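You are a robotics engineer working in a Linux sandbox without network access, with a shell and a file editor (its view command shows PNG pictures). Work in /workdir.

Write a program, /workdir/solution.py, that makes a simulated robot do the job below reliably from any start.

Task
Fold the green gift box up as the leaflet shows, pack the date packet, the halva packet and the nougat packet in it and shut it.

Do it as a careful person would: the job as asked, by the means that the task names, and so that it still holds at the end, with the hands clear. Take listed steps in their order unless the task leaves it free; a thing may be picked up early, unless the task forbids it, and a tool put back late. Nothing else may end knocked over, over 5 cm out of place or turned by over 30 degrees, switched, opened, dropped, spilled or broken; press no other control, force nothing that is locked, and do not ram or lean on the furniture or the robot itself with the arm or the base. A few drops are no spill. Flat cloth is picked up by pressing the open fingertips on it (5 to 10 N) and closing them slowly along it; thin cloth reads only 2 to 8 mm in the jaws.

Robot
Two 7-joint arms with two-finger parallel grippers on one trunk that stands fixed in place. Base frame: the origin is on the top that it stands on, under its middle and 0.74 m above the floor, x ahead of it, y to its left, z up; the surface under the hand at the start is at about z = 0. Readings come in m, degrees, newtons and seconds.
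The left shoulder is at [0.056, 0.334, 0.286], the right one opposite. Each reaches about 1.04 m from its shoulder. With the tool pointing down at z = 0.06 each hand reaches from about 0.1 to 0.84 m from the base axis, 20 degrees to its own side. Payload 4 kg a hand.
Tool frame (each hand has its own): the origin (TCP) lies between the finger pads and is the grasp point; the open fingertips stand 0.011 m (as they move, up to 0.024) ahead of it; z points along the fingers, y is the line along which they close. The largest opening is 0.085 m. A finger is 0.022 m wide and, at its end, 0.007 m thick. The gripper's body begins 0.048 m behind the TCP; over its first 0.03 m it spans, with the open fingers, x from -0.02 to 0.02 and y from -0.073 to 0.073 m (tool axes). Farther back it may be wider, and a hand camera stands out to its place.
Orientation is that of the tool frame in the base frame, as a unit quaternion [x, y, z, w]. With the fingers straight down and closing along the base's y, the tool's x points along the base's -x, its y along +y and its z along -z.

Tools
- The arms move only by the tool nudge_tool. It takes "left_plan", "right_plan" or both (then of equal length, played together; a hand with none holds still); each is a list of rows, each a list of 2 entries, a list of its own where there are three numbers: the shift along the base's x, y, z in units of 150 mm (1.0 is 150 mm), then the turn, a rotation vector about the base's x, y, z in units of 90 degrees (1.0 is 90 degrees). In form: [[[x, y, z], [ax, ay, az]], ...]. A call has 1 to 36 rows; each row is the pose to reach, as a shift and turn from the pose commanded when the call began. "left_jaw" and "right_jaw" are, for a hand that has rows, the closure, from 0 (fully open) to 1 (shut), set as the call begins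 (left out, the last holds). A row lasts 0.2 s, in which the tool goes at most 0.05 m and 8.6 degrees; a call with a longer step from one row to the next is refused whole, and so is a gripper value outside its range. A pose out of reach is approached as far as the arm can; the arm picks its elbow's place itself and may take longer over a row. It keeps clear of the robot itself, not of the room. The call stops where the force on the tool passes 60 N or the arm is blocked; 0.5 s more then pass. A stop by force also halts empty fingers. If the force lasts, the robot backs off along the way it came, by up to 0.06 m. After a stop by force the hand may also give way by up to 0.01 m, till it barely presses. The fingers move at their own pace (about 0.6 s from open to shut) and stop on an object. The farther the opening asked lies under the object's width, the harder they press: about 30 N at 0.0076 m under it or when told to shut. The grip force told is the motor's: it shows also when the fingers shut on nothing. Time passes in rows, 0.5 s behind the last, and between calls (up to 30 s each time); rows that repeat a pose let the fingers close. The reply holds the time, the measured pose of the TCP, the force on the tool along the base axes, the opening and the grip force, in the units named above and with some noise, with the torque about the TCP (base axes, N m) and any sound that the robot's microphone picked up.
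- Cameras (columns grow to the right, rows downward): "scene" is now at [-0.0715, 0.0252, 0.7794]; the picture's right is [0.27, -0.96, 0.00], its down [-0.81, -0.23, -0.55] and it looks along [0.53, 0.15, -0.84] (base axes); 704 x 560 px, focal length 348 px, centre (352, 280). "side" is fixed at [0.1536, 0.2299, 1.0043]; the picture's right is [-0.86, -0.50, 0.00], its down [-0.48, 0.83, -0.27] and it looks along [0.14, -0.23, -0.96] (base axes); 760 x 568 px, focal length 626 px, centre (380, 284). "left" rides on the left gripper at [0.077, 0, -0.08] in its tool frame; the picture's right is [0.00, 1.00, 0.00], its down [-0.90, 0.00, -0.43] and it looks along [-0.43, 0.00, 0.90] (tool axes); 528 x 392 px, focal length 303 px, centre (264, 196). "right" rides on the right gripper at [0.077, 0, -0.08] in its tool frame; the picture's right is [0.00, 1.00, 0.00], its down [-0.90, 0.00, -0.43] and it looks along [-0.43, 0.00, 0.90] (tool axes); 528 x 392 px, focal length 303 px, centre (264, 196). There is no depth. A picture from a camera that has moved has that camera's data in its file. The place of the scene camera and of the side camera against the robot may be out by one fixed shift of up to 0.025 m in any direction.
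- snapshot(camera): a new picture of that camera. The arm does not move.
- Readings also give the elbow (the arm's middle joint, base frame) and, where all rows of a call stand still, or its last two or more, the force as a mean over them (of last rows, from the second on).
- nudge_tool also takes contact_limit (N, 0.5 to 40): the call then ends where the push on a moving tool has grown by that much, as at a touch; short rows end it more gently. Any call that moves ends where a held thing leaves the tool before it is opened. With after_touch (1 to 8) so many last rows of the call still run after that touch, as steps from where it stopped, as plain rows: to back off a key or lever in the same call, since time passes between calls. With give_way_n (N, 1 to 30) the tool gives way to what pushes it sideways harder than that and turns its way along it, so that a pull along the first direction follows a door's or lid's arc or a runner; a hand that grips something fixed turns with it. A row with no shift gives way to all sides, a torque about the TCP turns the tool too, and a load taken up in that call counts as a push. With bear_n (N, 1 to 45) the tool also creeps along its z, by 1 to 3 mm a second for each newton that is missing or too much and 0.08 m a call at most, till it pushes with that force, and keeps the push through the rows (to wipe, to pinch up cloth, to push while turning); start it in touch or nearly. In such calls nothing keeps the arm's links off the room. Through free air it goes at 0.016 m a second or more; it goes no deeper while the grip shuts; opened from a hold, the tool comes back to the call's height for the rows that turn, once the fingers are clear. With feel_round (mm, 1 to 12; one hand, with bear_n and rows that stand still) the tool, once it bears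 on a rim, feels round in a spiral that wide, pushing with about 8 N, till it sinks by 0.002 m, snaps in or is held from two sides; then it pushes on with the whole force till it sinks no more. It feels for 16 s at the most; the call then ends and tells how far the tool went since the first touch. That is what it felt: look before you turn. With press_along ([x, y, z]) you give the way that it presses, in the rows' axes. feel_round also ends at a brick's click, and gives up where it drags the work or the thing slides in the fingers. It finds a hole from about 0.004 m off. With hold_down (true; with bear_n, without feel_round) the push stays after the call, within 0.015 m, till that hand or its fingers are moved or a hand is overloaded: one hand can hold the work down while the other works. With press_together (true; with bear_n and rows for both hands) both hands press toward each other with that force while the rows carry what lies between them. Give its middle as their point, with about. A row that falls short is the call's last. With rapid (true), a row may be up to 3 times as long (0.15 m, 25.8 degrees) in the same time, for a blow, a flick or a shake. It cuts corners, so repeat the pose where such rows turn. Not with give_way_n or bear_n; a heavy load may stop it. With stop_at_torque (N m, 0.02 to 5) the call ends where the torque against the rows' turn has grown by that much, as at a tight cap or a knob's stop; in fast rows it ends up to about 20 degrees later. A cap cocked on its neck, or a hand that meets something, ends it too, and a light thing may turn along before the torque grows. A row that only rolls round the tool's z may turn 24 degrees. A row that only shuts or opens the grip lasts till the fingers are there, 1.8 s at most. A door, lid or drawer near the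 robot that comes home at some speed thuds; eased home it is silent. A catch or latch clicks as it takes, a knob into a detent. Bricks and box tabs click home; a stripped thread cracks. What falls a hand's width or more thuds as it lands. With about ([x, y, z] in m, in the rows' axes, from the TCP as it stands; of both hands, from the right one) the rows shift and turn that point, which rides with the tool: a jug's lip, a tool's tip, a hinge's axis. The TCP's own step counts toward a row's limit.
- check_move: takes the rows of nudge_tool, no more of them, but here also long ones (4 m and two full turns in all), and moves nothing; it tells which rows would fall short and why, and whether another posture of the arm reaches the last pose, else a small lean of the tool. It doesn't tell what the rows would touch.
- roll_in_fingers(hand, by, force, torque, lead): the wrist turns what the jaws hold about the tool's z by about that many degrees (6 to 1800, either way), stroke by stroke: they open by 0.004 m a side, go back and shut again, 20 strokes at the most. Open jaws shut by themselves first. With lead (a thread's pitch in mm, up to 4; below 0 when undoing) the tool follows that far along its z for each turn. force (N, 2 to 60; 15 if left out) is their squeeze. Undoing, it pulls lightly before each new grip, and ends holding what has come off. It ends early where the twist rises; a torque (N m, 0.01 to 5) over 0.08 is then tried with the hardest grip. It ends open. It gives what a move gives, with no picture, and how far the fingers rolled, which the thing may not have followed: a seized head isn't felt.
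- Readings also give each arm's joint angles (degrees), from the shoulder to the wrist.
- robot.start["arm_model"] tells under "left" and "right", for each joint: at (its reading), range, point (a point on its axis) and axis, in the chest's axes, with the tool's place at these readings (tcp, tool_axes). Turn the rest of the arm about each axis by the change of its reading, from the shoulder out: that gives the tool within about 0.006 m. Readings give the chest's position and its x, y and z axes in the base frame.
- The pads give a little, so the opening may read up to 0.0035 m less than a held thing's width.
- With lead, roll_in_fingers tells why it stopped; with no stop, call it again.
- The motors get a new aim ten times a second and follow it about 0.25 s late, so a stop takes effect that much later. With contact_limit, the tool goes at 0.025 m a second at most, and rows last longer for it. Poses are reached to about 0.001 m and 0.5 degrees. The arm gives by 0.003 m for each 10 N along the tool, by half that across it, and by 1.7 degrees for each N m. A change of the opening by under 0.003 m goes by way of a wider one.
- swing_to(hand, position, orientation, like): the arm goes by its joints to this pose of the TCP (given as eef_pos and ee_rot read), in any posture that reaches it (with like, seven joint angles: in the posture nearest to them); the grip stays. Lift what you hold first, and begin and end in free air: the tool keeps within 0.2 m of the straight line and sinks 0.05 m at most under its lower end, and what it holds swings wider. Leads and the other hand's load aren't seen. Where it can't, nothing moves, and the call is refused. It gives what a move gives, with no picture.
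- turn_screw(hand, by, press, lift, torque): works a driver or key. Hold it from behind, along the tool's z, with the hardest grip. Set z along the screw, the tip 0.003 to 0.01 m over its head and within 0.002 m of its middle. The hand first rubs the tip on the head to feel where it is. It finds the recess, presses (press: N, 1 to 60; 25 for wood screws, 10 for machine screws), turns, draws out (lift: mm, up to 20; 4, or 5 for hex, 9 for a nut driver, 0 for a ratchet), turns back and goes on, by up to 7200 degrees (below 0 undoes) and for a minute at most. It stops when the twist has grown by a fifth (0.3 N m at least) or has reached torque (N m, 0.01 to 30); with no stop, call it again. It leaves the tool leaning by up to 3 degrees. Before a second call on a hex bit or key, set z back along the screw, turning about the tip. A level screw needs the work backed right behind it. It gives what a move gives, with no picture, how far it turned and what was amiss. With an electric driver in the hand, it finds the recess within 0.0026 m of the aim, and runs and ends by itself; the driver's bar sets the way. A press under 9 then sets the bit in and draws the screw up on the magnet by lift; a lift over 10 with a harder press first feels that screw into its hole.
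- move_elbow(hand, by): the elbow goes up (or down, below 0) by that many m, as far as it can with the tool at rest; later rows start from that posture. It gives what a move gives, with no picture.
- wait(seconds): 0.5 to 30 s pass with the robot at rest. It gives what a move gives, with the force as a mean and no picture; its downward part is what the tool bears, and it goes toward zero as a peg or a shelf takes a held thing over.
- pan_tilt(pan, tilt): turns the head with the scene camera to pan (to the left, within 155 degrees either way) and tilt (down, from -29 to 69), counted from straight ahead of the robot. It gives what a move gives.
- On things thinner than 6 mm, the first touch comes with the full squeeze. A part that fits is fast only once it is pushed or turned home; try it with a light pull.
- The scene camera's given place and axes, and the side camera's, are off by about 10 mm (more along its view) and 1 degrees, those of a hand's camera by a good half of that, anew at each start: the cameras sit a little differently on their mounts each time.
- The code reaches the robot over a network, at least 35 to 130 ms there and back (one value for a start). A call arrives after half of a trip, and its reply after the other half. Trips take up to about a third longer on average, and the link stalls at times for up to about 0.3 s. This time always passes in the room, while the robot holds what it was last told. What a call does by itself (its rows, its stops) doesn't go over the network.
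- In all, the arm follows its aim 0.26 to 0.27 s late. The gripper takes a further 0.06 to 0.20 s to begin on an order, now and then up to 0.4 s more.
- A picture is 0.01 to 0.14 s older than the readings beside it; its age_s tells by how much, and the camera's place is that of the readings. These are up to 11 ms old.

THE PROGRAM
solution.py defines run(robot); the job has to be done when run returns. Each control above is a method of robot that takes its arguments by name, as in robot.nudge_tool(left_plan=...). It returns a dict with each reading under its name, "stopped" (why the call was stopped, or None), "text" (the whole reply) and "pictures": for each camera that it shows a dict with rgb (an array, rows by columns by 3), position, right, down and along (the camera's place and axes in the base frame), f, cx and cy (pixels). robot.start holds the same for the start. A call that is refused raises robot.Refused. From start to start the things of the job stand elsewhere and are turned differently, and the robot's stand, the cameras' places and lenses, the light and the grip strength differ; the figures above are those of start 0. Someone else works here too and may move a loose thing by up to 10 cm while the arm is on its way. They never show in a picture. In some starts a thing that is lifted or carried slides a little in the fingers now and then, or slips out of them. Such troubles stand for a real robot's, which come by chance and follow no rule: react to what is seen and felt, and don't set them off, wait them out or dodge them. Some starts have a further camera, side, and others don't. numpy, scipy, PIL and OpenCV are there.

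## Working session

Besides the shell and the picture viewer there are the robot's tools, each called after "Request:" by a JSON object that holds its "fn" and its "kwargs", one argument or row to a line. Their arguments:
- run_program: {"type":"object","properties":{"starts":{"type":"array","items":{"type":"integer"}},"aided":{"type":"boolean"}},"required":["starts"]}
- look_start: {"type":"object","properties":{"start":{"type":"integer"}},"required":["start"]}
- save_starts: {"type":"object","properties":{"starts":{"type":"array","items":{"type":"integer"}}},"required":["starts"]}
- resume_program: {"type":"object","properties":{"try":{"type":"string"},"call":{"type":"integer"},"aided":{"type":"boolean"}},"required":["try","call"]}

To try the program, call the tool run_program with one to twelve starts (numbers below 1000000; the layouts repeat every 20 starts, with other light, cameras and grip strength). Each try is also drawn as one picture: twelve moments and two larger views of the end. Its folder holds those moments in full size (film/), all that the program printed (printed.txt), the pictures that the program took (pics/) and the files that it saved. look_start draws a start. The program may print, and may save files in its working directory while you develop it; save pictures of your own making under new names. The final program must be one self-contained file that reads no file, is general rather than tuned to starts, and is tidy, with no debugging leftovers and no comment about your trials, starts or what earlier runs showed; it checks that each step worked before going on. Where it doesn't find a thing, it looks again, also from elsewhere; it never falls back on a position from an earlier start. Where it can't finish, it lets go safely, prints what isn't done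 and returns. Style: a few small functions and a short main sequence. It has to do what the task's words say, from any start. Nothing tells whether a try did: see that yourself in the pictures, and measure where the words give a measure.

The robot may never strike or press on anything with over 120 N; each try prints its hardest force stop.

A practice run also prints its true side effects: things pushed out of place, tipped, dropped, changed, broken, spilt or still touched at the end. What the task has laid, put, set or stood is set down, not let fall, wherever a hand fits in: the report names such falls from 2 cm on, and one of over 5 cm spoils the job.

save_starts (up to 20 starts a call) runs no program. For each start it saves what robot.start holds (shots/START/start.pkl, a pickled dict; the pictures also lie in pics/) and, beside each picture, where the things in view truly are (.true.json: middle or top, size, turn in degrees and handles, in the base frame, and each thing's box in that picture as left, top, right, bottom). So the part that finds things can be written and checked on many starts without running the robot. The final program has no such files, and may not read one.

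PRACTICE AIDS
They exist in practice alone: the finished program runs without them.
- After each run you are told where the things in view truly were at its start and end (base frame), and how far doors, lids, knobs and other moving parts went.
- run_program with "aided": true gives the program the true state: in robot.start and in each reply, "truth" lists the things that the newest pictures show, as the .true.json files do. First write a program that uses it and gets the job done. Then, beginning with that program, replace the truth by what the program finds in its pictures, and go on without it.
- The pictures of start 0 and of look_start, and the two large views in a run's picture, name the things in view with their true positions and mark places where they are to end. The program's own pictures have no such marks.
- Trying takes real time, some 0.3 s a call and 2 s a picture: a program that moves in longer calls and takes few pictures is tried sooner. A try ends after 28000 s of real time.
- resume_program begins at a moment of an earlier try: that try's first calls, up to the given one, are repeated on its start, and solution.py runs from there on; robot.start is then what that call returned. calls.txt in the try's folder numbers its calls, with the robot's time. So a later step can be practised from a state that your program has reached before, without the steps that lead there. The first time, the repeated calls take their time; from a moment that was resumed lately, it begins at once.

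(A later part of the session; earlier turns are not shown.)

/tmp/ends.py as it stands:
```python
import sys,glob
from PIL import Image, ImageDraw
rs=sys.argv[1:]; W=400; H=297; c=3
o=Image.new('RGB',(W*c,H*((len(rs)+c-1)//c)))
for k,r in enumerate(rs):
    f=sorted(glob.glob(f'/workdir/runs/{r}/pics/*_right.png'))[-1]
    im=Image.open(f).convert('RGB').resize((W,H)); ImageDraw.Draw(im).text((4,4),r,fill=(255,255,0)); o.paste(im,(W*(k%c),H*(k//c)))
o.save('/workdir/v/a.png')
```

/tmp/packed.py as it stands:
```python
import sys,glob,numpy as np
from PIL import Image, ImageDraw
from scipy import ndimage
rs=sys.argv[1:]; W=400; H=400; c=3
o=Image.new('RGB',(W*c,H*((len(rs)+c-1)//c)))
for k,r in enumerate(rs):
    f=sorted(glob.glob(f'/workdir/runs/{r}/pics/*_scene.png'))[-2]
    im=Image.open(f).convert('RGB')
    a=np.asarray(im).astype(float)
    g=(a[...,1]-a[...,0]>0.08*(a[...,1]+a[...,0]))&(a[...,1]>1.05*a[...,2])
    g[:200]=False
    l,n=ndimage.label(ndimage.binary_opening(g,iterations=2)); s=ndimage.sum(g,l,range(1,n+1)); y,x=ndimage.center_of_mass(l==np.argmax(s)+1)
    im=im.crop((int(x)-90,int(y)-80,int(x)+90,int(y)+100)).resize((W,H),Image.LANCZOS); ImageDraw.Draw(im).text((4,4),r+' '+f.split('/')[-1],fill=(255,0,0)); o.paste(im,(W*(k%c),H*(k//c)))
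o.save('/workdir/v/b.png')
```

View /workdir/v/b.png

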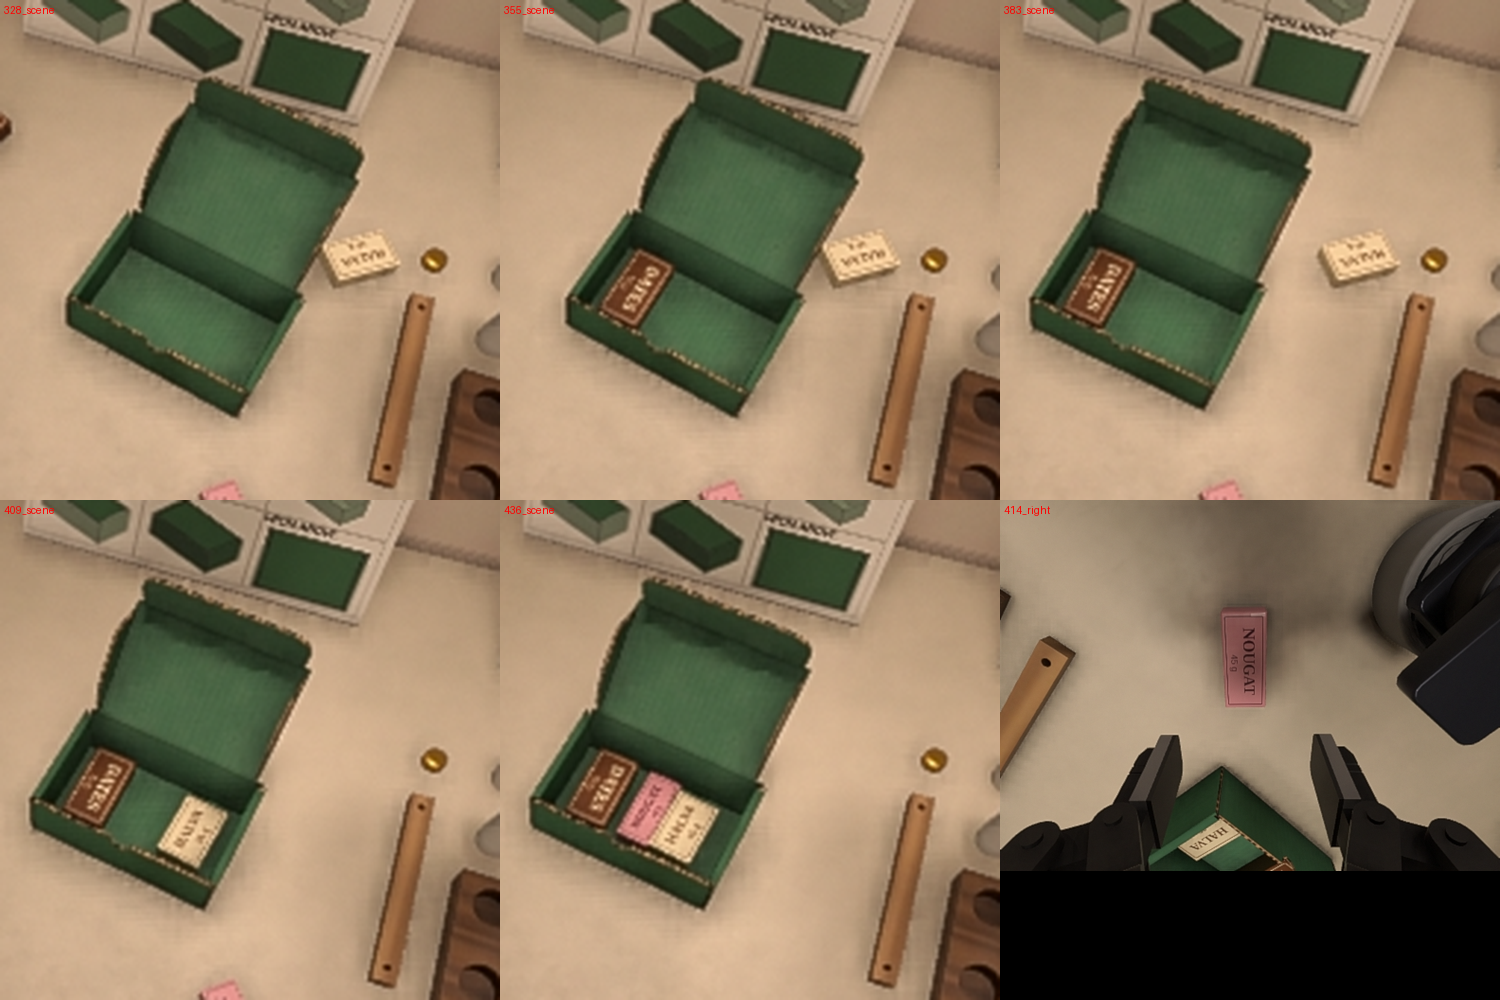

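Request:
{"fn": "run_program", "kwargs": {
  "starts": [108,111,113,115,119]
}}

```text
start 108: the program ran to its end; ended at 874 s after 397 calls; force stops 0; side effects: none; picture: runs/078_start108/film.png
truly, at the start (base frame, m): green gift box middle [0.302, 0.12, 0.002], turned -107.0 degrees; date packet middle [0.56, 0.331, 0.011], turned 52.0 degrees; green gift box inside top [0.306, 0.119, 0.003], turned -107.0 degrees; halva packet middle [0.492, -0.132, 0.01], turned -163.0 degrees; nougat packet middle [0.304, -0.137, 0.01], turned 34.0 degrees; green gift box left back ear middle [0.42, 0.21, 0.002], turned to 0.0 degrees (shut 90.0, open 0.0); green gift box left lid wing middle [0.502, 0.172, 0.002], turned to 0.0 degrees (shut 90.0, open 0.0); green gift box left inner wall middle [0.358, 0.303, 0.002], turned to 0.0 degrees (shut 90.0, open 0.0); green gift box left wall top middle [0.349, 0.273, 0.002], turned to 0.0 degrees (shut 90.0, open 0.0); green gift box left outer wall middle [0.339, 0.242, 0.002], turned to -0.0 degrees (shut 90.0, open 0.0); green gift box back wall middle [0.386, 0.094, 0.002], turned to -0.0 degrees (shut 90.0, open 0.0); green gift box lid middle [0.469, 0.068, 0.002], turned to -0.0 degrees (shut 90.0, open 0.0); box leaflet middle [0.717, 0.12, 0.143], turned -90.0 degrees; green gift box left front ear middle [0.255, 0.261, 0.002], turned to -0.0 degrees (shut 90.0, open 0.0); green gift box tuck flap middle [0.548, 0.044, 0.002], turned to -0.0 degrees (shut 90.0, open 0.0); green gift box right lid wing middle [0.438, -0.035, 0.002], turned to 0.0 degrees (shut 90.0, open 0.0)
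truly, at the end (base frame, m): green gift box middle [0.357, 0.061, 0.002], turned -101.0 degrees; date packet middle [0.372, 0.115, 0.014], turned -11.0 degrees; green gift box inside top [0.361, 0.06, 0.003], turned -101.0 degrees; halva packet middle [0.353, 0.009, 0.013], turned 168.0 degrees; nougat packet middle [0.362, 0.059, 0.013], turned -12.0 degrees; tea glass middle [0.42, -0.28, 0.038], turned 0.0 degrees; wooden handle bar middle [0.335, -0.2, 0.007], turned 0.0 degrees; tea glass middle [0.422, -0.36, 0.038], turned 0.0 degrees; tea glass middle [0.5, -0.285, 0.038], turned 0.0 degrees; wooden tea carrier middle [0.29, -0.405, 0.065], turned -90.0 degrees; green gift box right wall top middle [0.339, -0.033, 0.059], turned to 91.2 degrees (shut 90.0, open 0.0); brass thumb nut middle [0.495, -0.205, 0.007], turned 0.0 degrees; tea glass middle [0.502, -0.365, 0.038], turned 0.0 degrees; tea glass middle [0.42, -0.44, 0.038], turned 0.0 degrees; green gift box right outer wall middle [0.338, -0.036, 0.031], turned to 89.5 degrees (shut 90.0, open 0.0); green gift box right back ear middle [0.373, -0.039, 0.031], turned to 89.5 degrees (shut 90.0, open 0.0)
truly, parts that move: green gift box left back ear turns from 90 (shut) to 0 (open) degrees: 0 at the start, -48.2 to 155.9 on the way, 89.5 at the end; green gift box left lid wing turns from 90 (shut) to 0 (open) degrees: 0 at the start, -0.3 to 157.3 on the way, 93.3 at the end; green gift box left inner wall turns from 90 (shut) to 0 (open) degrees: 0 at the start, 0 to 108.2 on the way, 89.1 at the end; green gift box left wall top turns from 90 (shut) to 0 (open) degrees: 0 at the start, 0 to 98.4 on the way, 90.2 at the end; green gift box left outer wall turns from 90 (shut) to 0 (open) degrees: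 -0 at the start, -0 to 90.4 on the way, 89.5 at the end; green gift box back wall turns from 90 (shut) to 0 (open) degrees: -0 at the start, -0 to 151.8 on the way, 85.3 at the end; green gift box lid turns from 90 (shut) to 0 (open) degrees: -0 at the start, -73 to 96.7 on the way, 96.7 at the end; green gift box left front ear turns from 90 (shut) to 0 (open) degrees: -0 at the start, -59.3 to 153.6 on the way, 89.5 at the end
The box is folded, packed and shut.

start 111: the program ran to its end; ended at 1059 s after 469 calls; force stops 2, the hardest at 60 N; side effects: none; picture: runs/078_start111/film.png
truly, at the start (base frame, m): green gift box middle [0.312, 0.048, 0.002], turned -87.0 degrees; date packet middle [0.45, 0.331, 0.011], turned -91.0 degrees; green gift box inside top [0.316, 0.048, 0.003], turned -87.0 degrees; halva packet middle [0.443, -0.114, 0.01], turned 66.0 degrees; nougat packet middle [0.071, -0.116, 0.01], turned 41.0 degrees; green gift box right back ear middle [0.405, -0.068, 0.002], turned to 0.0 degrees (shut 90.0, open 0.0); green gift box right lid wing middle [0.493, -0.051, 0.002], turned to 0.0 degrees (shut 90.0, open 0.0); brass thumb nut middle [0.495, -0.205, 0.007], turned 0.0 degrees; green gift box right outer wall middle [0.318, -0.079, 0.002], turned to -0.0 degrees (shut 90.0, open 0.0); green gift box right wall top middle [0.32, -0.112, 0.002], turned to 0.0 degrees (shut 90.0, open 0.0); green gift box lid middle [0.486, 0.057, 0.002], turned to -0.0 degrees (shut 90.0, open 0.0); green gift box back wall middle [0.4, 0.053, 0.002], turned to -0.0 degrees (shut 90.0, open 0.0); green gift box right inner wall middle [0.322, -0.143, 0.002], turned to 0.0 degrees (shut 90.0, open 0.0); tea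 glass middle [0.42, -0.28, 0.038], turned 0.0 degrees; wooden handle bar middle [0.335, -0.2, 0.007], turned 0.0 degrees; tea glass middle [0.5, -0.285, 0.038], turned 0.0 degrees
truly, at the end (base frame, m): green gift box middle [0.276, 0.114, 0.002], turned -120.0 degrees; date packet middle [0.317, 0.159, 0.014], turned -29.0 degrees; green gift box inside top [0.28, 0.112, 0.003], turned -120.0 degrees; halva packet middle [0.256, 0.062, 0.013], turned 153.0 degrees; nougat packet middle [0.282, 0.111, 0.013], turned -30.0 degrees; tea glass middle [0.42, -0.28, 0.038], turned 0.0 degrees; wooden handle bar middle [0.335, -0.2, 0.007], turned 0.0 degrees; tea glass middle [0.422, -0.36, 0.038], turned 0.0 degrees; tea glass middle [0.5, -0.285, 0.038], turned 0.0 degrees; wooden tea carrier middle [0.29, -0.405, 0.065], turned -90.0 degrees; brass thumb nut middle [0.495, -0.205, 0.007], turned 0.0 degrees; tea glass middle [0.502, -0.365, 0.038], turned 0.0 degrees; tea glass middle [0.42, -0.44, 0.038], turned 0.0 degrees; tea glass middle [0.5, -0.445, 0.038], turned 0.0 degrees; green gift box right back ear middle [0.257, 0.015, 0.029], turned to 89.5 degrees (shut 90.0, open 0.0); green gift box right wall top middle [0.229, 0.031, 0.06], turned to 90.5 degrees (shut 90.0, open 0.0)
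truly, parts that move: green gift box right back ear turns from 90 (shut) to 0 (open) degrees: 0 at the start, -55.3 to 158.7 on the way, 89.5 at the end; green gift box right lid wing turns from 90 (shut) to 0 (open) degrees: 0 at the start, 0 to 158.6 on the way, 94 at the end; green gift box right outer wall turns from 90 (shut) to 0 (open) degrees: -0 at the start, -0 to 90.5 on the way, 89.5 at the end; green gift box right wall top turns from 90 (shut) to 0 (open) degrees: 0 at the start, 0 to 98.3 on the way, 90.5 at the end; green gift box lid turns from 90 (shut) to 0 (open) degrees: -0 at the start, -73.7 to 90.9 on the way, 90.8 at the end; green gift box back wall turns from 90 (shut) to 0 (open) degrees: -0 at the start, -0.1 to 153.8 on the way, 91.3 at the end; green gift box right inner wall turns from 90 (shut) to 0 (open) degrees: 0 at the start, 0 to 95.2 on the way, 88.8 at the end; green gift box left back ear turns from 90 (shut) to 0 (open) degrees: 0 at the start, -55.3 to 158.8 on the way, 89.5 at the end
stopped in row 14 (right hand): the force on the tool passed its limit at 60 N (the readings are from after the stop); the commanded pose is now the measured one; trying again
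the fingers met something above the date packet; trying again
The box is folded, packed and shut.

start 113: the program ran to its end; ended at 996 s after 441 calls; force stops 0; side effects: none; picture: runs/078_start113/film.png
truly, at the start (base frame, m): green gift box middle [0.352, 0.124, 0.002], turned -57.0 degrees; date packet middle [0.519, 0.42, 0.011], turned 10.0 degrees; green gift box inside top [0.355, 0.126, 0.003], turned -57.0 degrees; halva packet middle [0.555, 0.023, 0.01], turned 14.0 degrees; nougat packet middle [0.09, 0.062, 0.01], turned 14.0 degrees; green gift box right front ear middle [0.345, -0.024, 0.002], turned to -0.0 degrees (shut 90.0, open 0.0); green gift box right outer wall middle [0.421, 0.017, 0.002], turned to 0.0 degrees (shut 90.0, open 0.0); green gift box right wall top middle [0.439, -0.01, 0.002], turned to 0.0 degrees (shut 90.0, open 0.0); wooden handle bar middle [0.335, -0.1, 0.007], turned 0.0 degrees; green gift box right inner wall middle [0.456, -0.037, 0.002], turned to 0.0 degrees (shut 90.0, open 0.0); tea glass middle [0.42, -0.18, 0.038], turned 0.0 degrees; green gift box front wall middle [0.278, 0.077, 0.002], turned to 0.0 degrees (shut 90.0, open 0.0); green gift box right back ear middle [0.49, 0.07, 0.002], turned to 0.0 degrees (shut 90.0, open 0.0); brass thumb nut middle [0.495, -0.105, 0.007], turned 0.0 degrees; green gift box left lid wing middle [0.44, 0.311, 0.002], turned to 0.0 degrees (shut 90.0, open 0.0); tea glass middle [0.5, -0.185, 0.038], turned 0.0 degrees
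truly, at the end (base frame, m): green gift box middle [0.315, 0.143, 0.002], turned -109.0 degrees; date packet middle [0.341, 0.194, 0.014], turned -18.0 degrees; green gift box inside top [0.319, 0.142, 0.003], turned -109.0 degrees; halva packet middle [0.304, 0.094, 0.013], turned -21.0 degrees; nougat packet middle [0.321, 0.14, 0.013], turned 161.0 degrees; tea glass middle [0.422, -0.26, 0.038], turned 0.0 degrees; tea glass middle [0.42, -0.18, 0.038], turned 0.0 degrees; wooden tea carrier middle [0.29, -0.305, 0.065], turned -90.0 degrees; tea glass middle [0.42, -0.34, 0.038], turned 0.0 degrees; tea glass middle [0.502, -0.265, 0.038], turned 0.0 degrees; tea glass middle [0.5, -0.185, 0.038], turned 0.0 degrees; wooden handle bar middle [0.335, -0.1, 0.007], turned 0.0 degrees; tea glass middle [0.5, -0.345, 0.038], turned 0.0 degrees; tea infuser middle [0.5, -0.427, 0.039], turned 0.0 degrees; brass thumb nut middle [0.495, -0.105, 0.007], turned 0.0 degrees; green gift box left wall top middle [0.346, 0.233, 0.059], turned to 91.6 degrees (shut 90.0, open 0.0)
truly, parts that move: green gift box right front ear turns from 90 (shut) to 0 (open) degrees: -0 at the start, -54.6 to 154.2 on the way, 89.5 at the end; green gift box right outer wall turns from 90 (shut) to 0 (open) degrees: 0 at the start, 0 to 90.5 on the way, 89.5 at the end; green gift box right wall top turns from 90 (shut) to 0 (open) degrees: 0 at the start, 0 to 98.6 on the way, 89.2 at the end; green gift box right inner wall turns from 90 (shut) to 0 (open) degrees: 0 at the start, 0 to 96.4 on the way, 90.1 at the end; green gift box front wall turns from 90 (shut) to 0 (open) degrees: 0 at the start, 0 to 153.6 on the way, 90.3 at the end; green gift box right back ear turns from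 90 (shut) to 0 (open) degrees: 0 at the start, -53.3 to 157.3 on the way, 89.5 at the end; green gift box left lid wing turns from 90 (shut) to 0 (open) degrees: 0 at the start, -0.4 to 154.3 on the way, 91.2 at the end; green gift box back wall turns from 90 (shut) to 0 (open) degrees: -0 at the start, -0 to 153.2 on the way, 85.2 at the end
The box is folded, packed and shut.

start 115: the program ran to its end; ended at 973 s after 438 calls; force stops 0; side effects: none; picture: runs/078_start115/film.png
truly, at the start (base frame, m): green gift box middle [0.278, 0.127, 0.002], turned -63.0 degrees; date packet middle [0.567, 0.296, 0.011], turned -81.0 degrees; green gift box inside top [0.281, 0.128, 0.003], turned -63.0 degrees; halva packet middle [0.463, -0.099, 0.01], turned -60.0 degrees; nougat packet middle [0.149, -0.113, 0.01], turned -170.0 degrees; green gift box right inner wall middle [0.364, -0.044, 0.002], turned to 0.0 degrees (shut 90.0, open 0.0); brass thumb nut middle [0.495, -0.205, 0.007], turned 0.0 degrees; green gift box right wall top middle [0.35, -0.016, 0.002], turned to 0.0 degrees (shut 90.0, open 0.0); tea glass middle [0.42, -0.28, 0.038], turned 0.0 degrees; tea glass middle [0.5, -0.285, 0.038], turned 0.0 degrees; wooden handle bar middle [0.335, -0.2, 0.007], turned 0.0 degrees; green gift box right outer wall middle [0.335, 0.013, 0.002], turned to -0.0 degrees (shut 90.0, open 0.0); green gift box right back ear middle [0.41, 0.058, 0.002], turned to 0.0 degrees (shut 90.0, open 0.0); box leaflet middle [0.701, 0.033, 0.143], turned -94.0 degrees; green gift box right front ear middle [0.255, -0.021, 0.002], turned to -0.0 degrees (shut 90.0, open 0.0); green gift box right lid wing middle [0.483, 0.109, 0.002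], turned to 0.0 degrees (shut 90.0, open 0.0)
truly, at the end (base frame, m): green gift box middle [0.345, 0.099, 0.002], turned -108.0 degrees; date packet middle [0.371, 0.149, 0.014], turned 162.0 degrees; green gift box inside top [0.349, 0.098, 0.003], turned -108.0 degrees; halva packet middle [0.335, 0.046, 0.013], turned 161.0 degrees; nougat packet middle [0.352, 0.096, 0.013], turned 162.0 degrees; tea glass middle [0.42, -0.28, 0.038], turned 0.0 degrees; wooden handle bar middle [0.335, -0.2, 0.007], turned 0.0 degrees; tea glass middle [0.422, -0.36, 0.038], turned 0.0 degrees; tea glass middle [0.5, -0.285, 0.038], turned 0.0 degrees; wooden tea carrier middle [0.29, -0.405, 0.065], turned -90.0 degrees; brass thumb nut middle [0.495, -0.205, 0.007], turned 0.0 degrees; tea glass middle [0.502, -0.365, 0.038], turned 0.0 degrees; tea glass middle [0.42, -0.44, 0.038], turned 0.0 degrees; green gift box right wall top middle [0.316, 0.008, 0.06], turned to 88.2 degrees (shut 90.0, open 0.0); green gift box right back ear middle [0.35, -0.002, 0.032], turned to 89.5 degrees (shut 90.0, open 0.0); green gift box right outer wall middle [0.315, 0.005, 0.031], turned to 89.5 degrees (shut 90.0, open 0.0)
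truly, parts that move: green gift box right inner wall turns from 90 (shut) to 0 (open) degrees: 0 at the start, 0 to 96.7 on the way, 91.1 at the end; green gift box right wall top turns from 90 (shut) to 0 (open) degrees: 0 at the start, 0 to 99.2 on the way, 88.2 at the end; green gift box right outer wall turns from 90 (shut) to 0 (open) degrees: -0 at the start, -0 to 90.4 on the way, 89.5 at the end; green gift box right back ear turns from 90 (shut) to 0 (open) degrees: 0 at the start, -55.8 to 159 on the way, 89.5 at the end; green gift box right front ear turns from 90 (shut) to 0 (open) degrees: -0 at the start, -56.9 to 152.4 on the way, 89.5 at the end; green gift box right lid wing turns from 90 (shut) to 0 (open) degrees: 0 at the start, 0 to 155.2 on the way, 90.4 at the end; green gift box left lid wing turns from 90 (shut) to 0 (open) degrees: 0 at the start, -0.7 to 155.1 on the way, 90.9 at the end; green gift box left back ear turns from 90 (shut) to 0 (open) degrees: 0 at the start, -55.8 to 157.2 on the way, 89.5 at the end
The box is folded, packed and shut.

start 119: the program ran to its end; ended at 992 s after 469 calls; force stops 0; side effects: none; picture: runs/078_start119/film.png
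truly, at the start (base frame, m): green gift box middle [0.325, 0.076, 0.002], turned -101.0 degrees; date packet middle [0.524, 0.32, 0.011], turned 23.0 degrees; green gift box inside top [0.329, 0.075, 0.003], turned -101.0 degrees; halva packet middle [0.538, -0.119, 0.01], turned -51.0 degrees; nougat packet middle [0.098, -0.124, 0.01], turned 121.0 degrees; green gift box right lid wing middle [0.476, -0.065, 0.002], turned to 0.0 degrees (shut 90.0, open 0.0); brass thumb nut middle [0.495, -0.205, 0.007], turned 0.0 degrees; green gift box tuck flap middle [0.577, 0.026, 0.002], turned to -0.0 degrees (shut 90.0, open 0.0); green gift box lid middle [0.496, 0.042, 0.002], turned to -0.0 degrees (shut 90.0, open 0.0); green gift box right back ear middle [0.386, -0.06, 0.002], turned to 0.0 degrees (shut 90.0, open 0.0); tea glass middle [0.5, -0.285, 0.038], turned 0.0 degrees; box leaflet middle [0.709, 0.115, 0.143], turned -86.0 degrees; tea glass middle [0.42, -0.28, 0.038], turned 0.0 degrees; green gift box back wall middle [0.411, 0.059, 0.002], turned to -0.0 degrees (shut 90.0, open 0.0); wooden handle bar middle [0.335, -0.2, 0.007], turned 0.0 degrees; green gift box left wall top middle [0.356, 0.232, 0.002], turned to 0.0 degrees (shut 90.0, open 0.0)
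truly, at the end (base frame, m): green gift box middle [0.344, 0.079, 0.002], turned -101.0 degrees; date packet middle [0.362, 0.131, 0.014], turned -10.0 degrees; green gift box inside top [0.348, 0.078, 0.003], turned -101.0 degrees; halva packet middle [0.341, 0.033, 0.013], turned -12.0 degrees; nougat packet middle [0.349, 0.076, 0.013], turned -11.0 degrees; tea glass middle [0.42, -0.28, 0.038], turned 0.0 degrees; wooden handle bar middle [0.335, -0.2, 0.007], turned 0.0 degrees; tea glass middle [0.422, -0.36, 0.038], turned 0.0 degrees; tea glass middle [0.5, -0.285, 0.038], turned 0.0 degrees; wooden tea carrier middle [0.29, -0.405, 0.065], turned -90.0 degrees; brass thumb nut middle [0.495, -0.205, 0.007], turned 0.0 degrees; tea glass middle [0.502, -0.365, 0.038], turned 0.0 degrees; tea glass middle [0.42, -0.44, 0.038], turned 0.0 degrees; green gift box right wall top middle [0.326, -0.015, 0.06], turned to 80.2 degrees (shut 90.0, open 0.0); green gift box right back ear middle [0.361, -0.021, 0.031], turned to 89.5 degrees (shut 90.0, open 0.0); green gift box right outer wall middle [0.326, -0.018, 0.031], turned to 89.6 degrees (shut 90.0, open 0.0)
truly, parts that move: green gift box right lid wing turns from 90 (shut) to 0 (open) degrees: 0 at the start, -0.5 to 156.6 on the way, 92.9 at the end; green gift box tuck flap turns from 90 (shut) to 0 (open) degrees: -0 at the start, -0 to 112.7 on the way, 81.8 at the end; green gift box lid turns from 90 (shut) to 0 (open) degrees: -0 at the start, -70.3 to 97.1 on the way, 97 at the end; green gift box right back ear turns from 90 (shut) to 0 (open) degrees: 0 at the start, -36.9 to 156.8 on the way, 89.5 at the end; green gift box back wall turns from 90 (shut) to 0 (open) degrees: -0 at the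 start, -0 to 149 on the way, 84.8 at the end; green gift box left wall top turns from 90 (shut) to 0 (open) degrees: 0 at the start, 0 to 93.9 on the way, 89.9 at the end; green gift box right inner wall turns from 90 (shut) to 0 (open) degrees: 0 at the start, 0 to 107.6 on the way, 99 at the end; green gift box right wall top turns from 90 (shut) to 0 (open) degrees: 0 at the start, 0 to 87.9 on the way, 80.2 at the end
the date packet is not in the fingers; trying again
the date packet is not in the fingers; trying again
the nougat packet is not in the fingers; trying again
the nougat packet is not in the fingers; trying again
The box is folded, packed and shut.
```

```bash
cd /workdir; R="078_start108 078_start111 078_start113 078_start115 078_start119"; python3 /tmp/ends.py $R; python3 /tmp/packed.py $R
```

```text
(no output)
```

View /workdir/v/a.png

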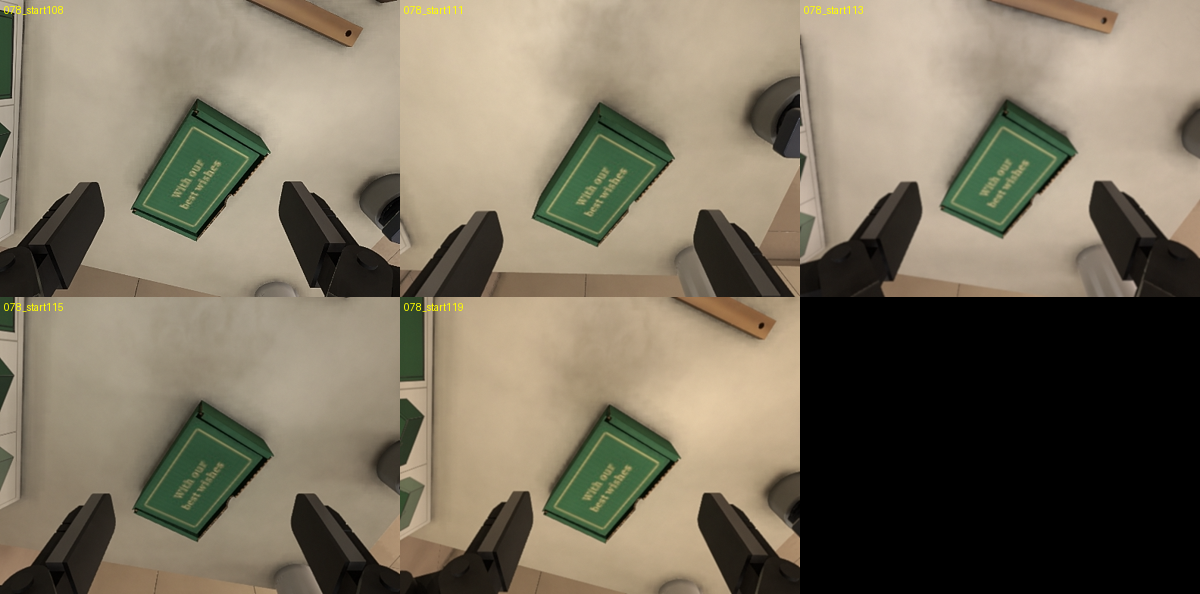

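View /workdir/v/b.png

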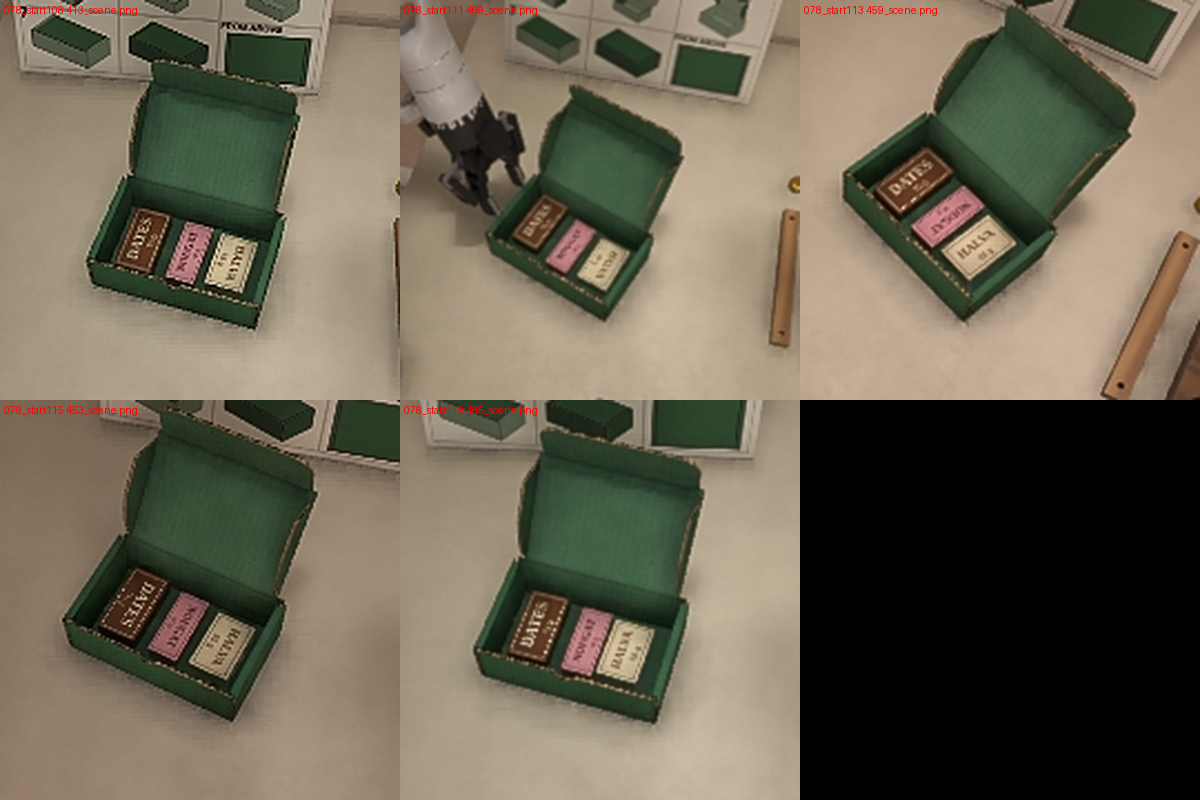

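```bash
cd /workdir; cp solution.py /workdir/dev/solution_10of10.py; cp -r src src_bak_1300; ls src; for r in 078_start111 078_start108; do ls runs/$r/pics | grep png | tr '\n' ' '; echo; done; cat src/z_dev.py; cat src/lv.py 2>/dev/null || find . -name lv.py
```

```text
a_geometry.py
b_vision.py
c_packets.py
d_steps.py
e_arms.py
f_plan.py
g_job.py
h_main.py
lv.py
mk.sh
res.py
t_7.py
t_dbg.py
t_fit.py
t_lib.py
t_ov.py
t_ov2.py
t_pk.py
t_plan.py
t_prep.py
t_reach.py
t_side.py
x1.py
x2.py
x3.py
x4.py
x5.py
x_res.py
z_dev.py
000_left.png 000_right.png 000_scene.png 000_side.png 007_scene.png 009_left.png 012_left.png 014_left.png 022_right.png 024_right.png 027_right.png 033_scene.png 034_scene.png 035_scene.png 050_scene.png 064_scene.png 069_scene.png 087_scene.png 088_scene.png 093_scene.png 119_scene.png 120_scene.png 130_scene.png 136_scene.png 154_scene.png 155_scene.png 165_scene.png 168_left.png 187_scene.png 197_scene.png 201_scene.png 224_scene.png 225_scene.png 229_scene.png 257_scene.png 258_scene.png 267_scene.png 271_scene.png 298_scene.png 299_scene.png 303_scene.png 325_scene.png 326_scene.png 331_scene.png 353_scene.png 354_scene.png 359_scene.png 372_scene.png 373_scene.png 376_right.png 387_scene.png 388_scene.png 391_right.png 411_scene.png 412_scene.png 415_right.png 436_scene.png 437_scene.png 440_left.png 464_scene.png 465_scene.png 469_scene.png 484_right.png 492_scene.png 504_right.png 
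000_left.png 000_right.png 000_scene.png 000_side.png 007_scene.png 009_left.png 012_left.png 014_left.png 022_right.png 024_right.png 027_right.png 033_scene.png 034_scene.png 035_scene.png 049_scene.png 054_scene.png 072_scene.png 073_scene.png 078_scene.png 104_scene.png 105_scene.png 116_scene.png 122_scene.png 139_scene.png 140_scene.png 150_scene.png 155_scene.png 178_scene.png 179_scene.png 184_scene.png 210_scene.png 211_scene.png 220_scene.png 224_scene.png 249_scene.png 250_scene.png 254_scene.png 276_scene.png 277_scene.png 286_scene.png 291_scene.png 313_scene.png 314_scene.png 319_scene.png 332_scene.png 333_scene.png 336_left.png 358_scene.png 359_scene.png 362_right.png 384_scene.png 385_scene.png 389_right.png 412_scene.png 413_scene.png 417_scene.png 431_right.png 


import pickle
TRUTH = {}
PREV = {}
LOG = []
SHARE = []
class Spy:
    def __init__(s, robot):
        s._r = robot; s.start = robot.start; s.Refused = robot.Refused; s.n = 0; s.t = 0; s.note(robot.start)
    def note(s, r):
        for t in r.get('truth') or []: TRUTH[t['name']] = t
        s.t = r.get('time', s.t); s.last = r
    def __getattr__(s, k):
        f = getattr(s._r, k)
        def g(**a):
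            r = f(**a); s.n += 1
            if isinstance(r, dict):
                s.note(r)
                LOG.append('%d %s t=%s %s | %s' % (s.n, k, r.get('time'), {q: v for q, v in a.items() if 'plan' not in q}, r['text'].replace('\n', '; ')))
            return r
        return g
def truebox():
    t = TRUTH['green gift box']; return frame(t['centre'][0]*1000, t['centre'][1]*1000, t['yaw']+90)
def truepacket(name):
    t = TRUTH[name + ' packet']; return shift(z=t['centre'][2]*1000) @ frame(t['centre'][0]*1000, t['centre'][1]*1000, t['yaw'])
def angles():
    A = {''.join(w[0] for w in k[15:].split()): t['now'] for k, t in TRUTH.items() if 'now' in t and k.startswith('green')}
    d = {k: v for k, v in A.items() if abs(v-PREV.get(k, 0)) > 2.5}; PREV.update(d)
    return ' '.join('%s=%.0f' % kv for kv in sorted(d.items()))
def f1(a): return '(' + ' '.join('%.1f' % v for v in a) + ')'
def f0(a): return '(' + ' '.join('%.0f' % v for v in a) + ')'
def err(box): return f1(place_of(np.linalg.inv(box) @ truebox())) if 'green gift box' in TRUTH else ''
def keep(name, thing): pickle.dump(thing, open(name+'.pkl', 'wb'))
def note(*a):
    LOG.append('#### ' + ' '.join(map(str, a))); open('log.txt', 'w').write('\n'.join(LOG))
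_compare = compare
def compare(*a):
    r = _compare(*a); SHARE.append(100 * r[0] / max(r[1], 1)); return r
def report(job, name):
    r = job.arms.robot; extra = ''
    if name.startswith('pack') and TRUTH:
        job.eyes.view(); extra = ' '.join(p.name[0] + f0(place_of(np.linalg.inv(truebox()) @ truepacket(p.name))) for p in PACKETS if p.name not in job.packets)
    line = '%d t%.0f %s: %s e%s %s %s c%d %s' % (r.n, r.t, name.replace('fold the ', ''), f0(place_of(job.box)), err(job.box), angles(), f0(SHARE), job.arms.clicks, extra)
    SHARE.clear(); note(line)
    if name.startswith("shut") or name.endswith(("left side", "flap", "nougat")): print(line)
    keep('state_%03d' % r.n, {k: v for k, v in job.__dict__.items() if k in ('box', 'folds', 'shape', 'centres', 'things', 'table', 'other_green', 'set_aside')} | dict(mounts=job.eyes.mounts, packets={k: p.pose for k, p in job.packets.items()}))
def traced(name):
    f = getattr(Job, name)
    def g(job, *a):
        n = job.arms.robot.n; r = f(job, *a)
        if name in ('survey', 'fold', 'pack', 'shut'):
            report(job, a[0].name if name == 'fold' else ' '.join((name, *a))); return r
        if name == 'move_box': line = 'tow %s' % f0(place_of(a[0]))
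        if name == 'move_packet': line = 'aside %s %s' % (a[0], f0(place_of(job.packets[a[0]].pose)))
        if name == 'search': line = 'search %s %s' % (a[0].name, f0(place_of(r.pose)))
        if name == 'grip': line = 'grip %s %s' % (a[1].name, a[0].hand)
        if name == 'recover': line = 'recovered'
        if name == 'attempt': line = 'attempt'
        if name in ('search', 'move_packet'): print('  %d %s' % (n, line))
        note(line); return r
    setattr(Job, name, g)
for _n in ('move_box', 'move_packet', 'search', 'grip', 'recover', 'survey', 'fold', 'pack', 'shut', 'attempt'): traced(_n)
_run = run
def run(robot):
    try: _run(Spy(robot))
    finally: note('end')
import sys,re,glob,numpy as np
d='/workdir/runs/'+sys.argv[1]; a,b=int(sys.argv[2]),int(sys.argv[3]); J=len(sys.argv)>4
last={}
for l in open(d+'/log.txt'):
    if l.startswith('####'):
        if last.get('in'): print(l.strip()[:120])
        continue
    n=int(l.split()[0]); last['in']=a<=n<=b
    if not last['in']: continue
    head,t=l.split(' | ',1); o='%d %s %s'%(n,head.split()[1][:5],head.split()[2][2:])
    m=re.search(r"_jaw': ([\d.]+)",head)
    if m: o+=' j%.0f'%(85*(1-float(m.group(1))))
    for h in('left','right'):
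        g=lambda k:np.array(eval(re.search(h+'_'+k+r': ([^;]*)',t).group(1)))
        if h+'_eef_pos' in t:
            p=g('eef_pos')*1000; f=g('ft_force')
            if np.abs(p-last.get(h,0)).max()>1.5 or np.abs(f).max()>3 or m:
                o+=' %s(%.0f %.0f %.0f) o%.0f'%(h[0].upper(),*p,g('opening')*1000)+(' F(%.0f %.0f %.0f)'%tuple(f) if np.abs(f).max()>2.5 else '')+(' q%s'%g('joint angles').astype(int) if J else '')
            last[h]=p
    extra=[x for x in t.strip().split('; ') if not re.match(r'(left|right)_|time|chest|head|taken|(left|right) joints allow',x)]
    print(o,' '.join(extra)[:170])
```

```bash
cd /workdir; cat > /tmp/seq.py <<'E'
import sys,glob,numpy as np
from PIL import Image, ImageDraw
r=sys.argv[1]; a,b=int(sys.argv[2]),int(sys.argv[3]); box=tuple(map(int,sys.argv[4:8]))
fs=[f for f in sorted(glob.glob(f'/workdir/runs/{r}/pics/*_scene.png')) if a<=int(f.split('/')[-1][:3])<=b]
c=6 if len(fs)>12 else 4 if len(fs)>6 else 3; W=1500//c; H=int(W*(box[3]-box[1])/(box[2]-box[0]))
o=Image.new('RGB',(W*c,H*((len(fs)+c-1)//c)))
for k,f in enumerate(fs):
    im=Image.open(f).convert('RGB').crop(box).resize((W,H),Image.LANCZOS); ImageDraw.Draw(im).text((4,4),f.split('/')[-1][:3],fill=(255,0,0)); o.paste(im,(W*(k%c),H*(k//c)))
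o.save('/workdir/v/b.png')
E
python3 /tmp/seq.py 078_start111 30 330 270 130 530 370
```

```text
(no output)
```

View /workdir/v/b.png

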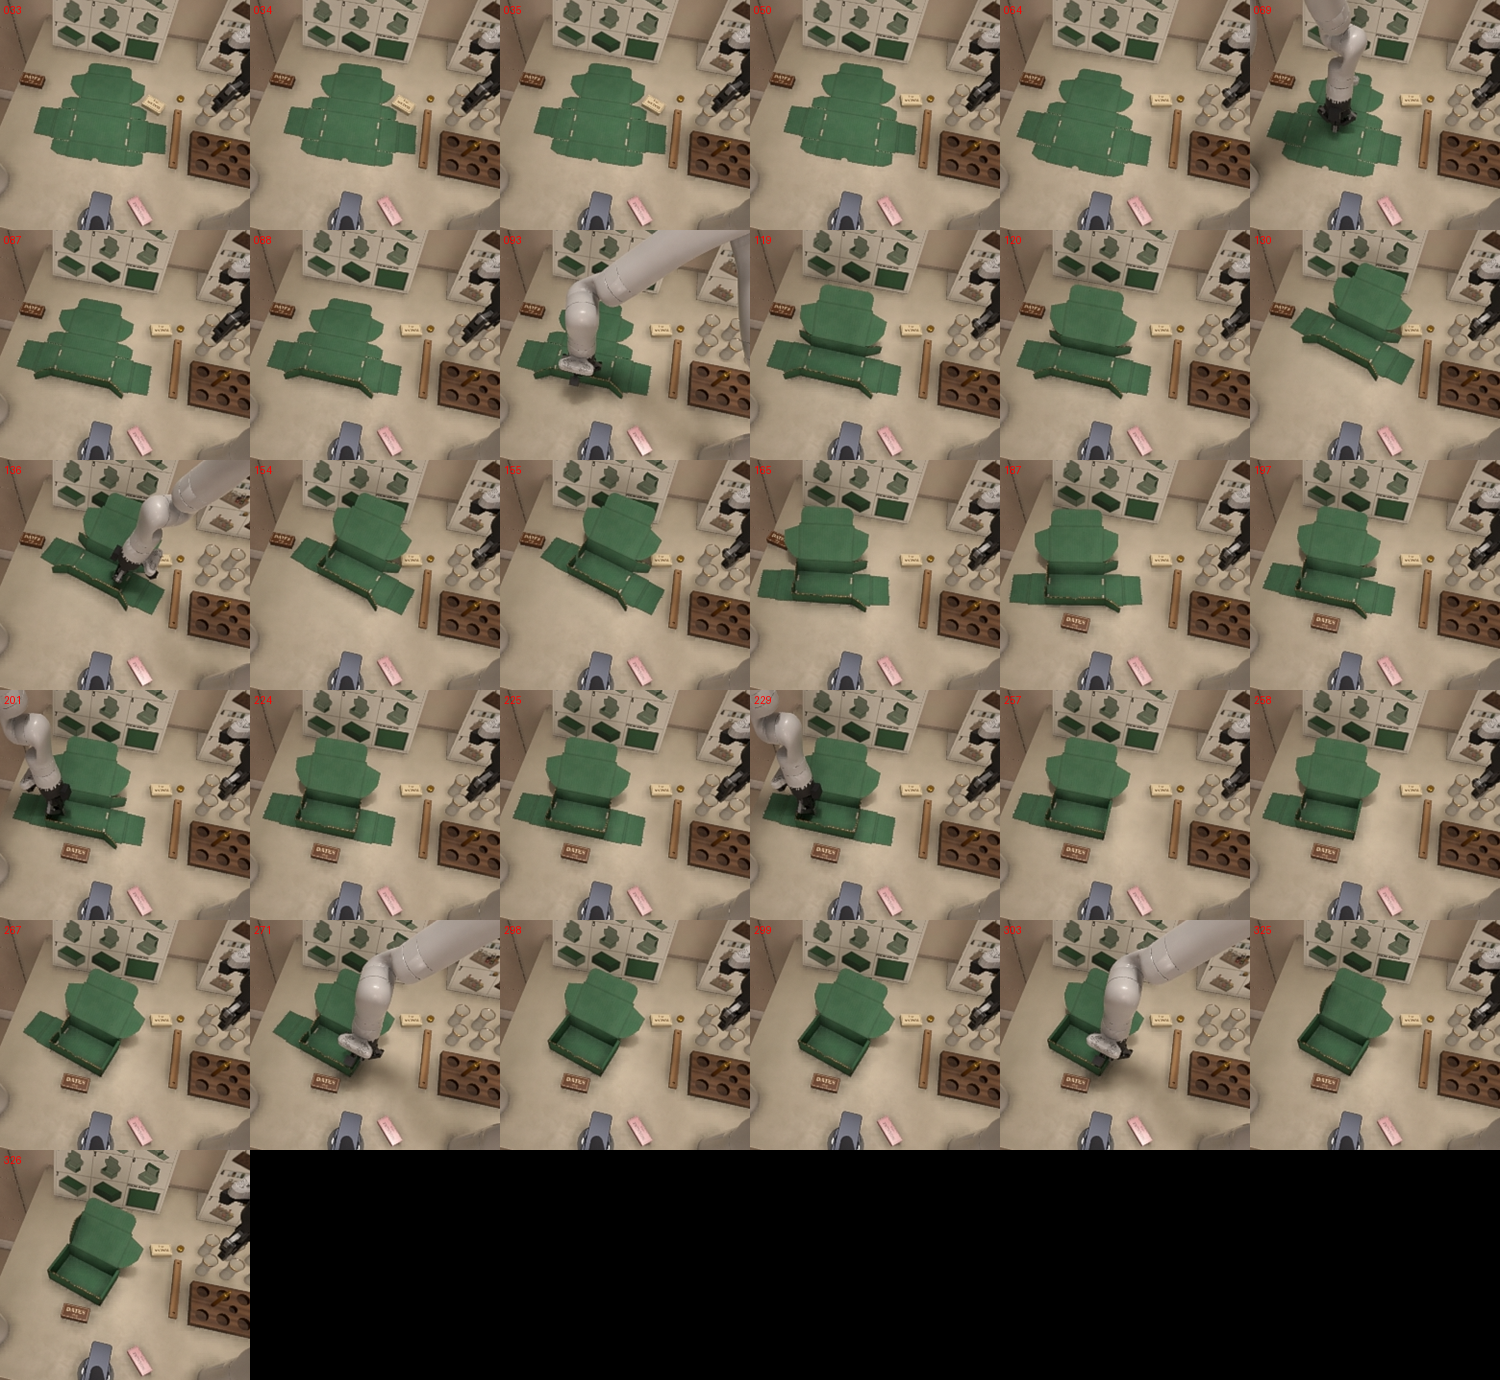

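```bash
cd /workdir; cat > /tmp/pk.py <<'E'
import sys
from PIL import Image, ImageDraw
r='/workdir/runs/%s/pics/'%sys.argv[1]; box=tuple(map(int,sys.argv[2:6])); ns=sys.argv[6:]
c=3; W=500; H=380
o=Image.new('RGB',(W*c,H*((len(ns)+c-1)//c)))
for k,n in enumerate(ns):
    im=Image.open(r+n+'.png').convert('RGB')
    if 'scene' in n: im=im.crop(box)
    im=im.resize((W,H),Image.LANCZOS); ImageDraw.Draw(im).text((4,4),n,fill=(255,0,0)); o.paste(im,(W*(k%c),H*(k//c)))
o.save('/workdir/v/b.png')
E
python3 /tmp/pk.py 078_start111 280 170 470 315 373_scene 376_right 387_scene 391_right 484_right 492_scene
```

```text
(no output)
```

View /workdir/v/b.png

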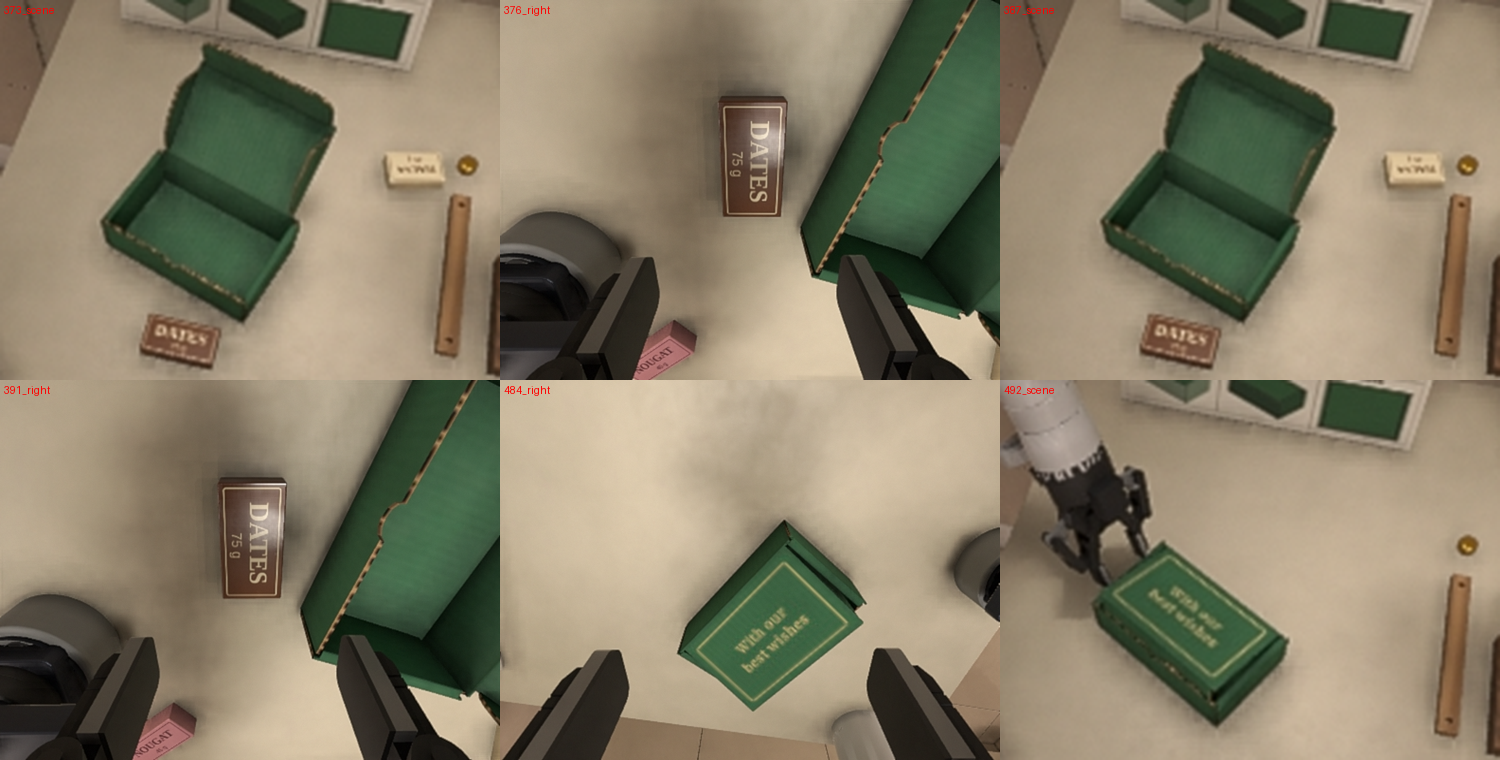

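```bash
cd /workdir; python3 - <<'E'
from PIL import Image
im=Image.open('runs/078_start111/film.png'); print(im.size)
o=Image.new('RGB',(1500,1000))
a=Image.open('runs/078_start111/pics/504_right.png').crop((160,120,380,340)).resize((500,500),Image.LANCZOS); o.paste(a,(0,0))
a=Image.open('runs/078_start111/pics/469_scene.png').crop((290,180,420,310)).resize((500,500),Image.LANCZOS); o.paste(a,(500,0))
a=Image.open('runs/078_start111/pics/492_scene.png').crop((290,180,420,310)).resize((500,500),Image.LANCZOS); o.paste(a,(1000,0))
w,h=im.size
o.paste(im.crop((0,h-int(w*0.375),w,h)).resize((1333,500),Image.LANCZOS),(0,500))
o.save('v/b.png')
E
tail -45 runs/078_start111/calls.txt | tr '\n' ';'
```

```text
(1280, 1000)
425 967.0 s snapshot;426 967.3 s snapshot;427 972.2 s nudge_tool;428 973.1 s nudge_tool;429 975.5 s nudge_tool;430 975.6 s snapshot;431 978.3 s nudge_tool;432 981.9 s nudge_tool;433 985.2 s nudge_tool;434 986.4 s nudge_tool;435 988.5 s nudge_tool;436 992.1 s wait;437 993.2 s nudge_tool;438 995.6 s nudge_tool;439 997.3 s nudge_tool;440 998.1 s nudge_tool;441 1001.8 s nudge_tool;442 1002.6 s swing_to;443 1003.5 s swing_to;444 1007.4 s nudge_tool;445 1007.5 s snapshot;446 1008.4 s nudge_tool;447 1012.3 s nudge_tool;448 1013.2 s swing_to;449 1014.1 s swing_to;450 1019.8 s nudge_tool;451 1020.6 s nudge_tool;452 1022.5 s nudge_tool;453 1022.6 s snapshot;454 1027.8 s nudge_tool;455 1032.8 s nudge_tool;456 1033.9 s nudge_tool;457 1037.5 s wait;458 1040.1 s nudge_tool;459 1041.8 s nudge_tool;460 1042.6 s nudge_tool;461 1046.0 s nudge_tool;462 1046.9 s swing_to;463 1048.0 s swing_to;464 1052.0 s nudge_tool;465 1052.2 s snapshot;466 1053.0 s nudge_tool;467 1057.0 s nudge_tool;468 1057.9 s swing_to;469 1058.8 s swing_to;
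```

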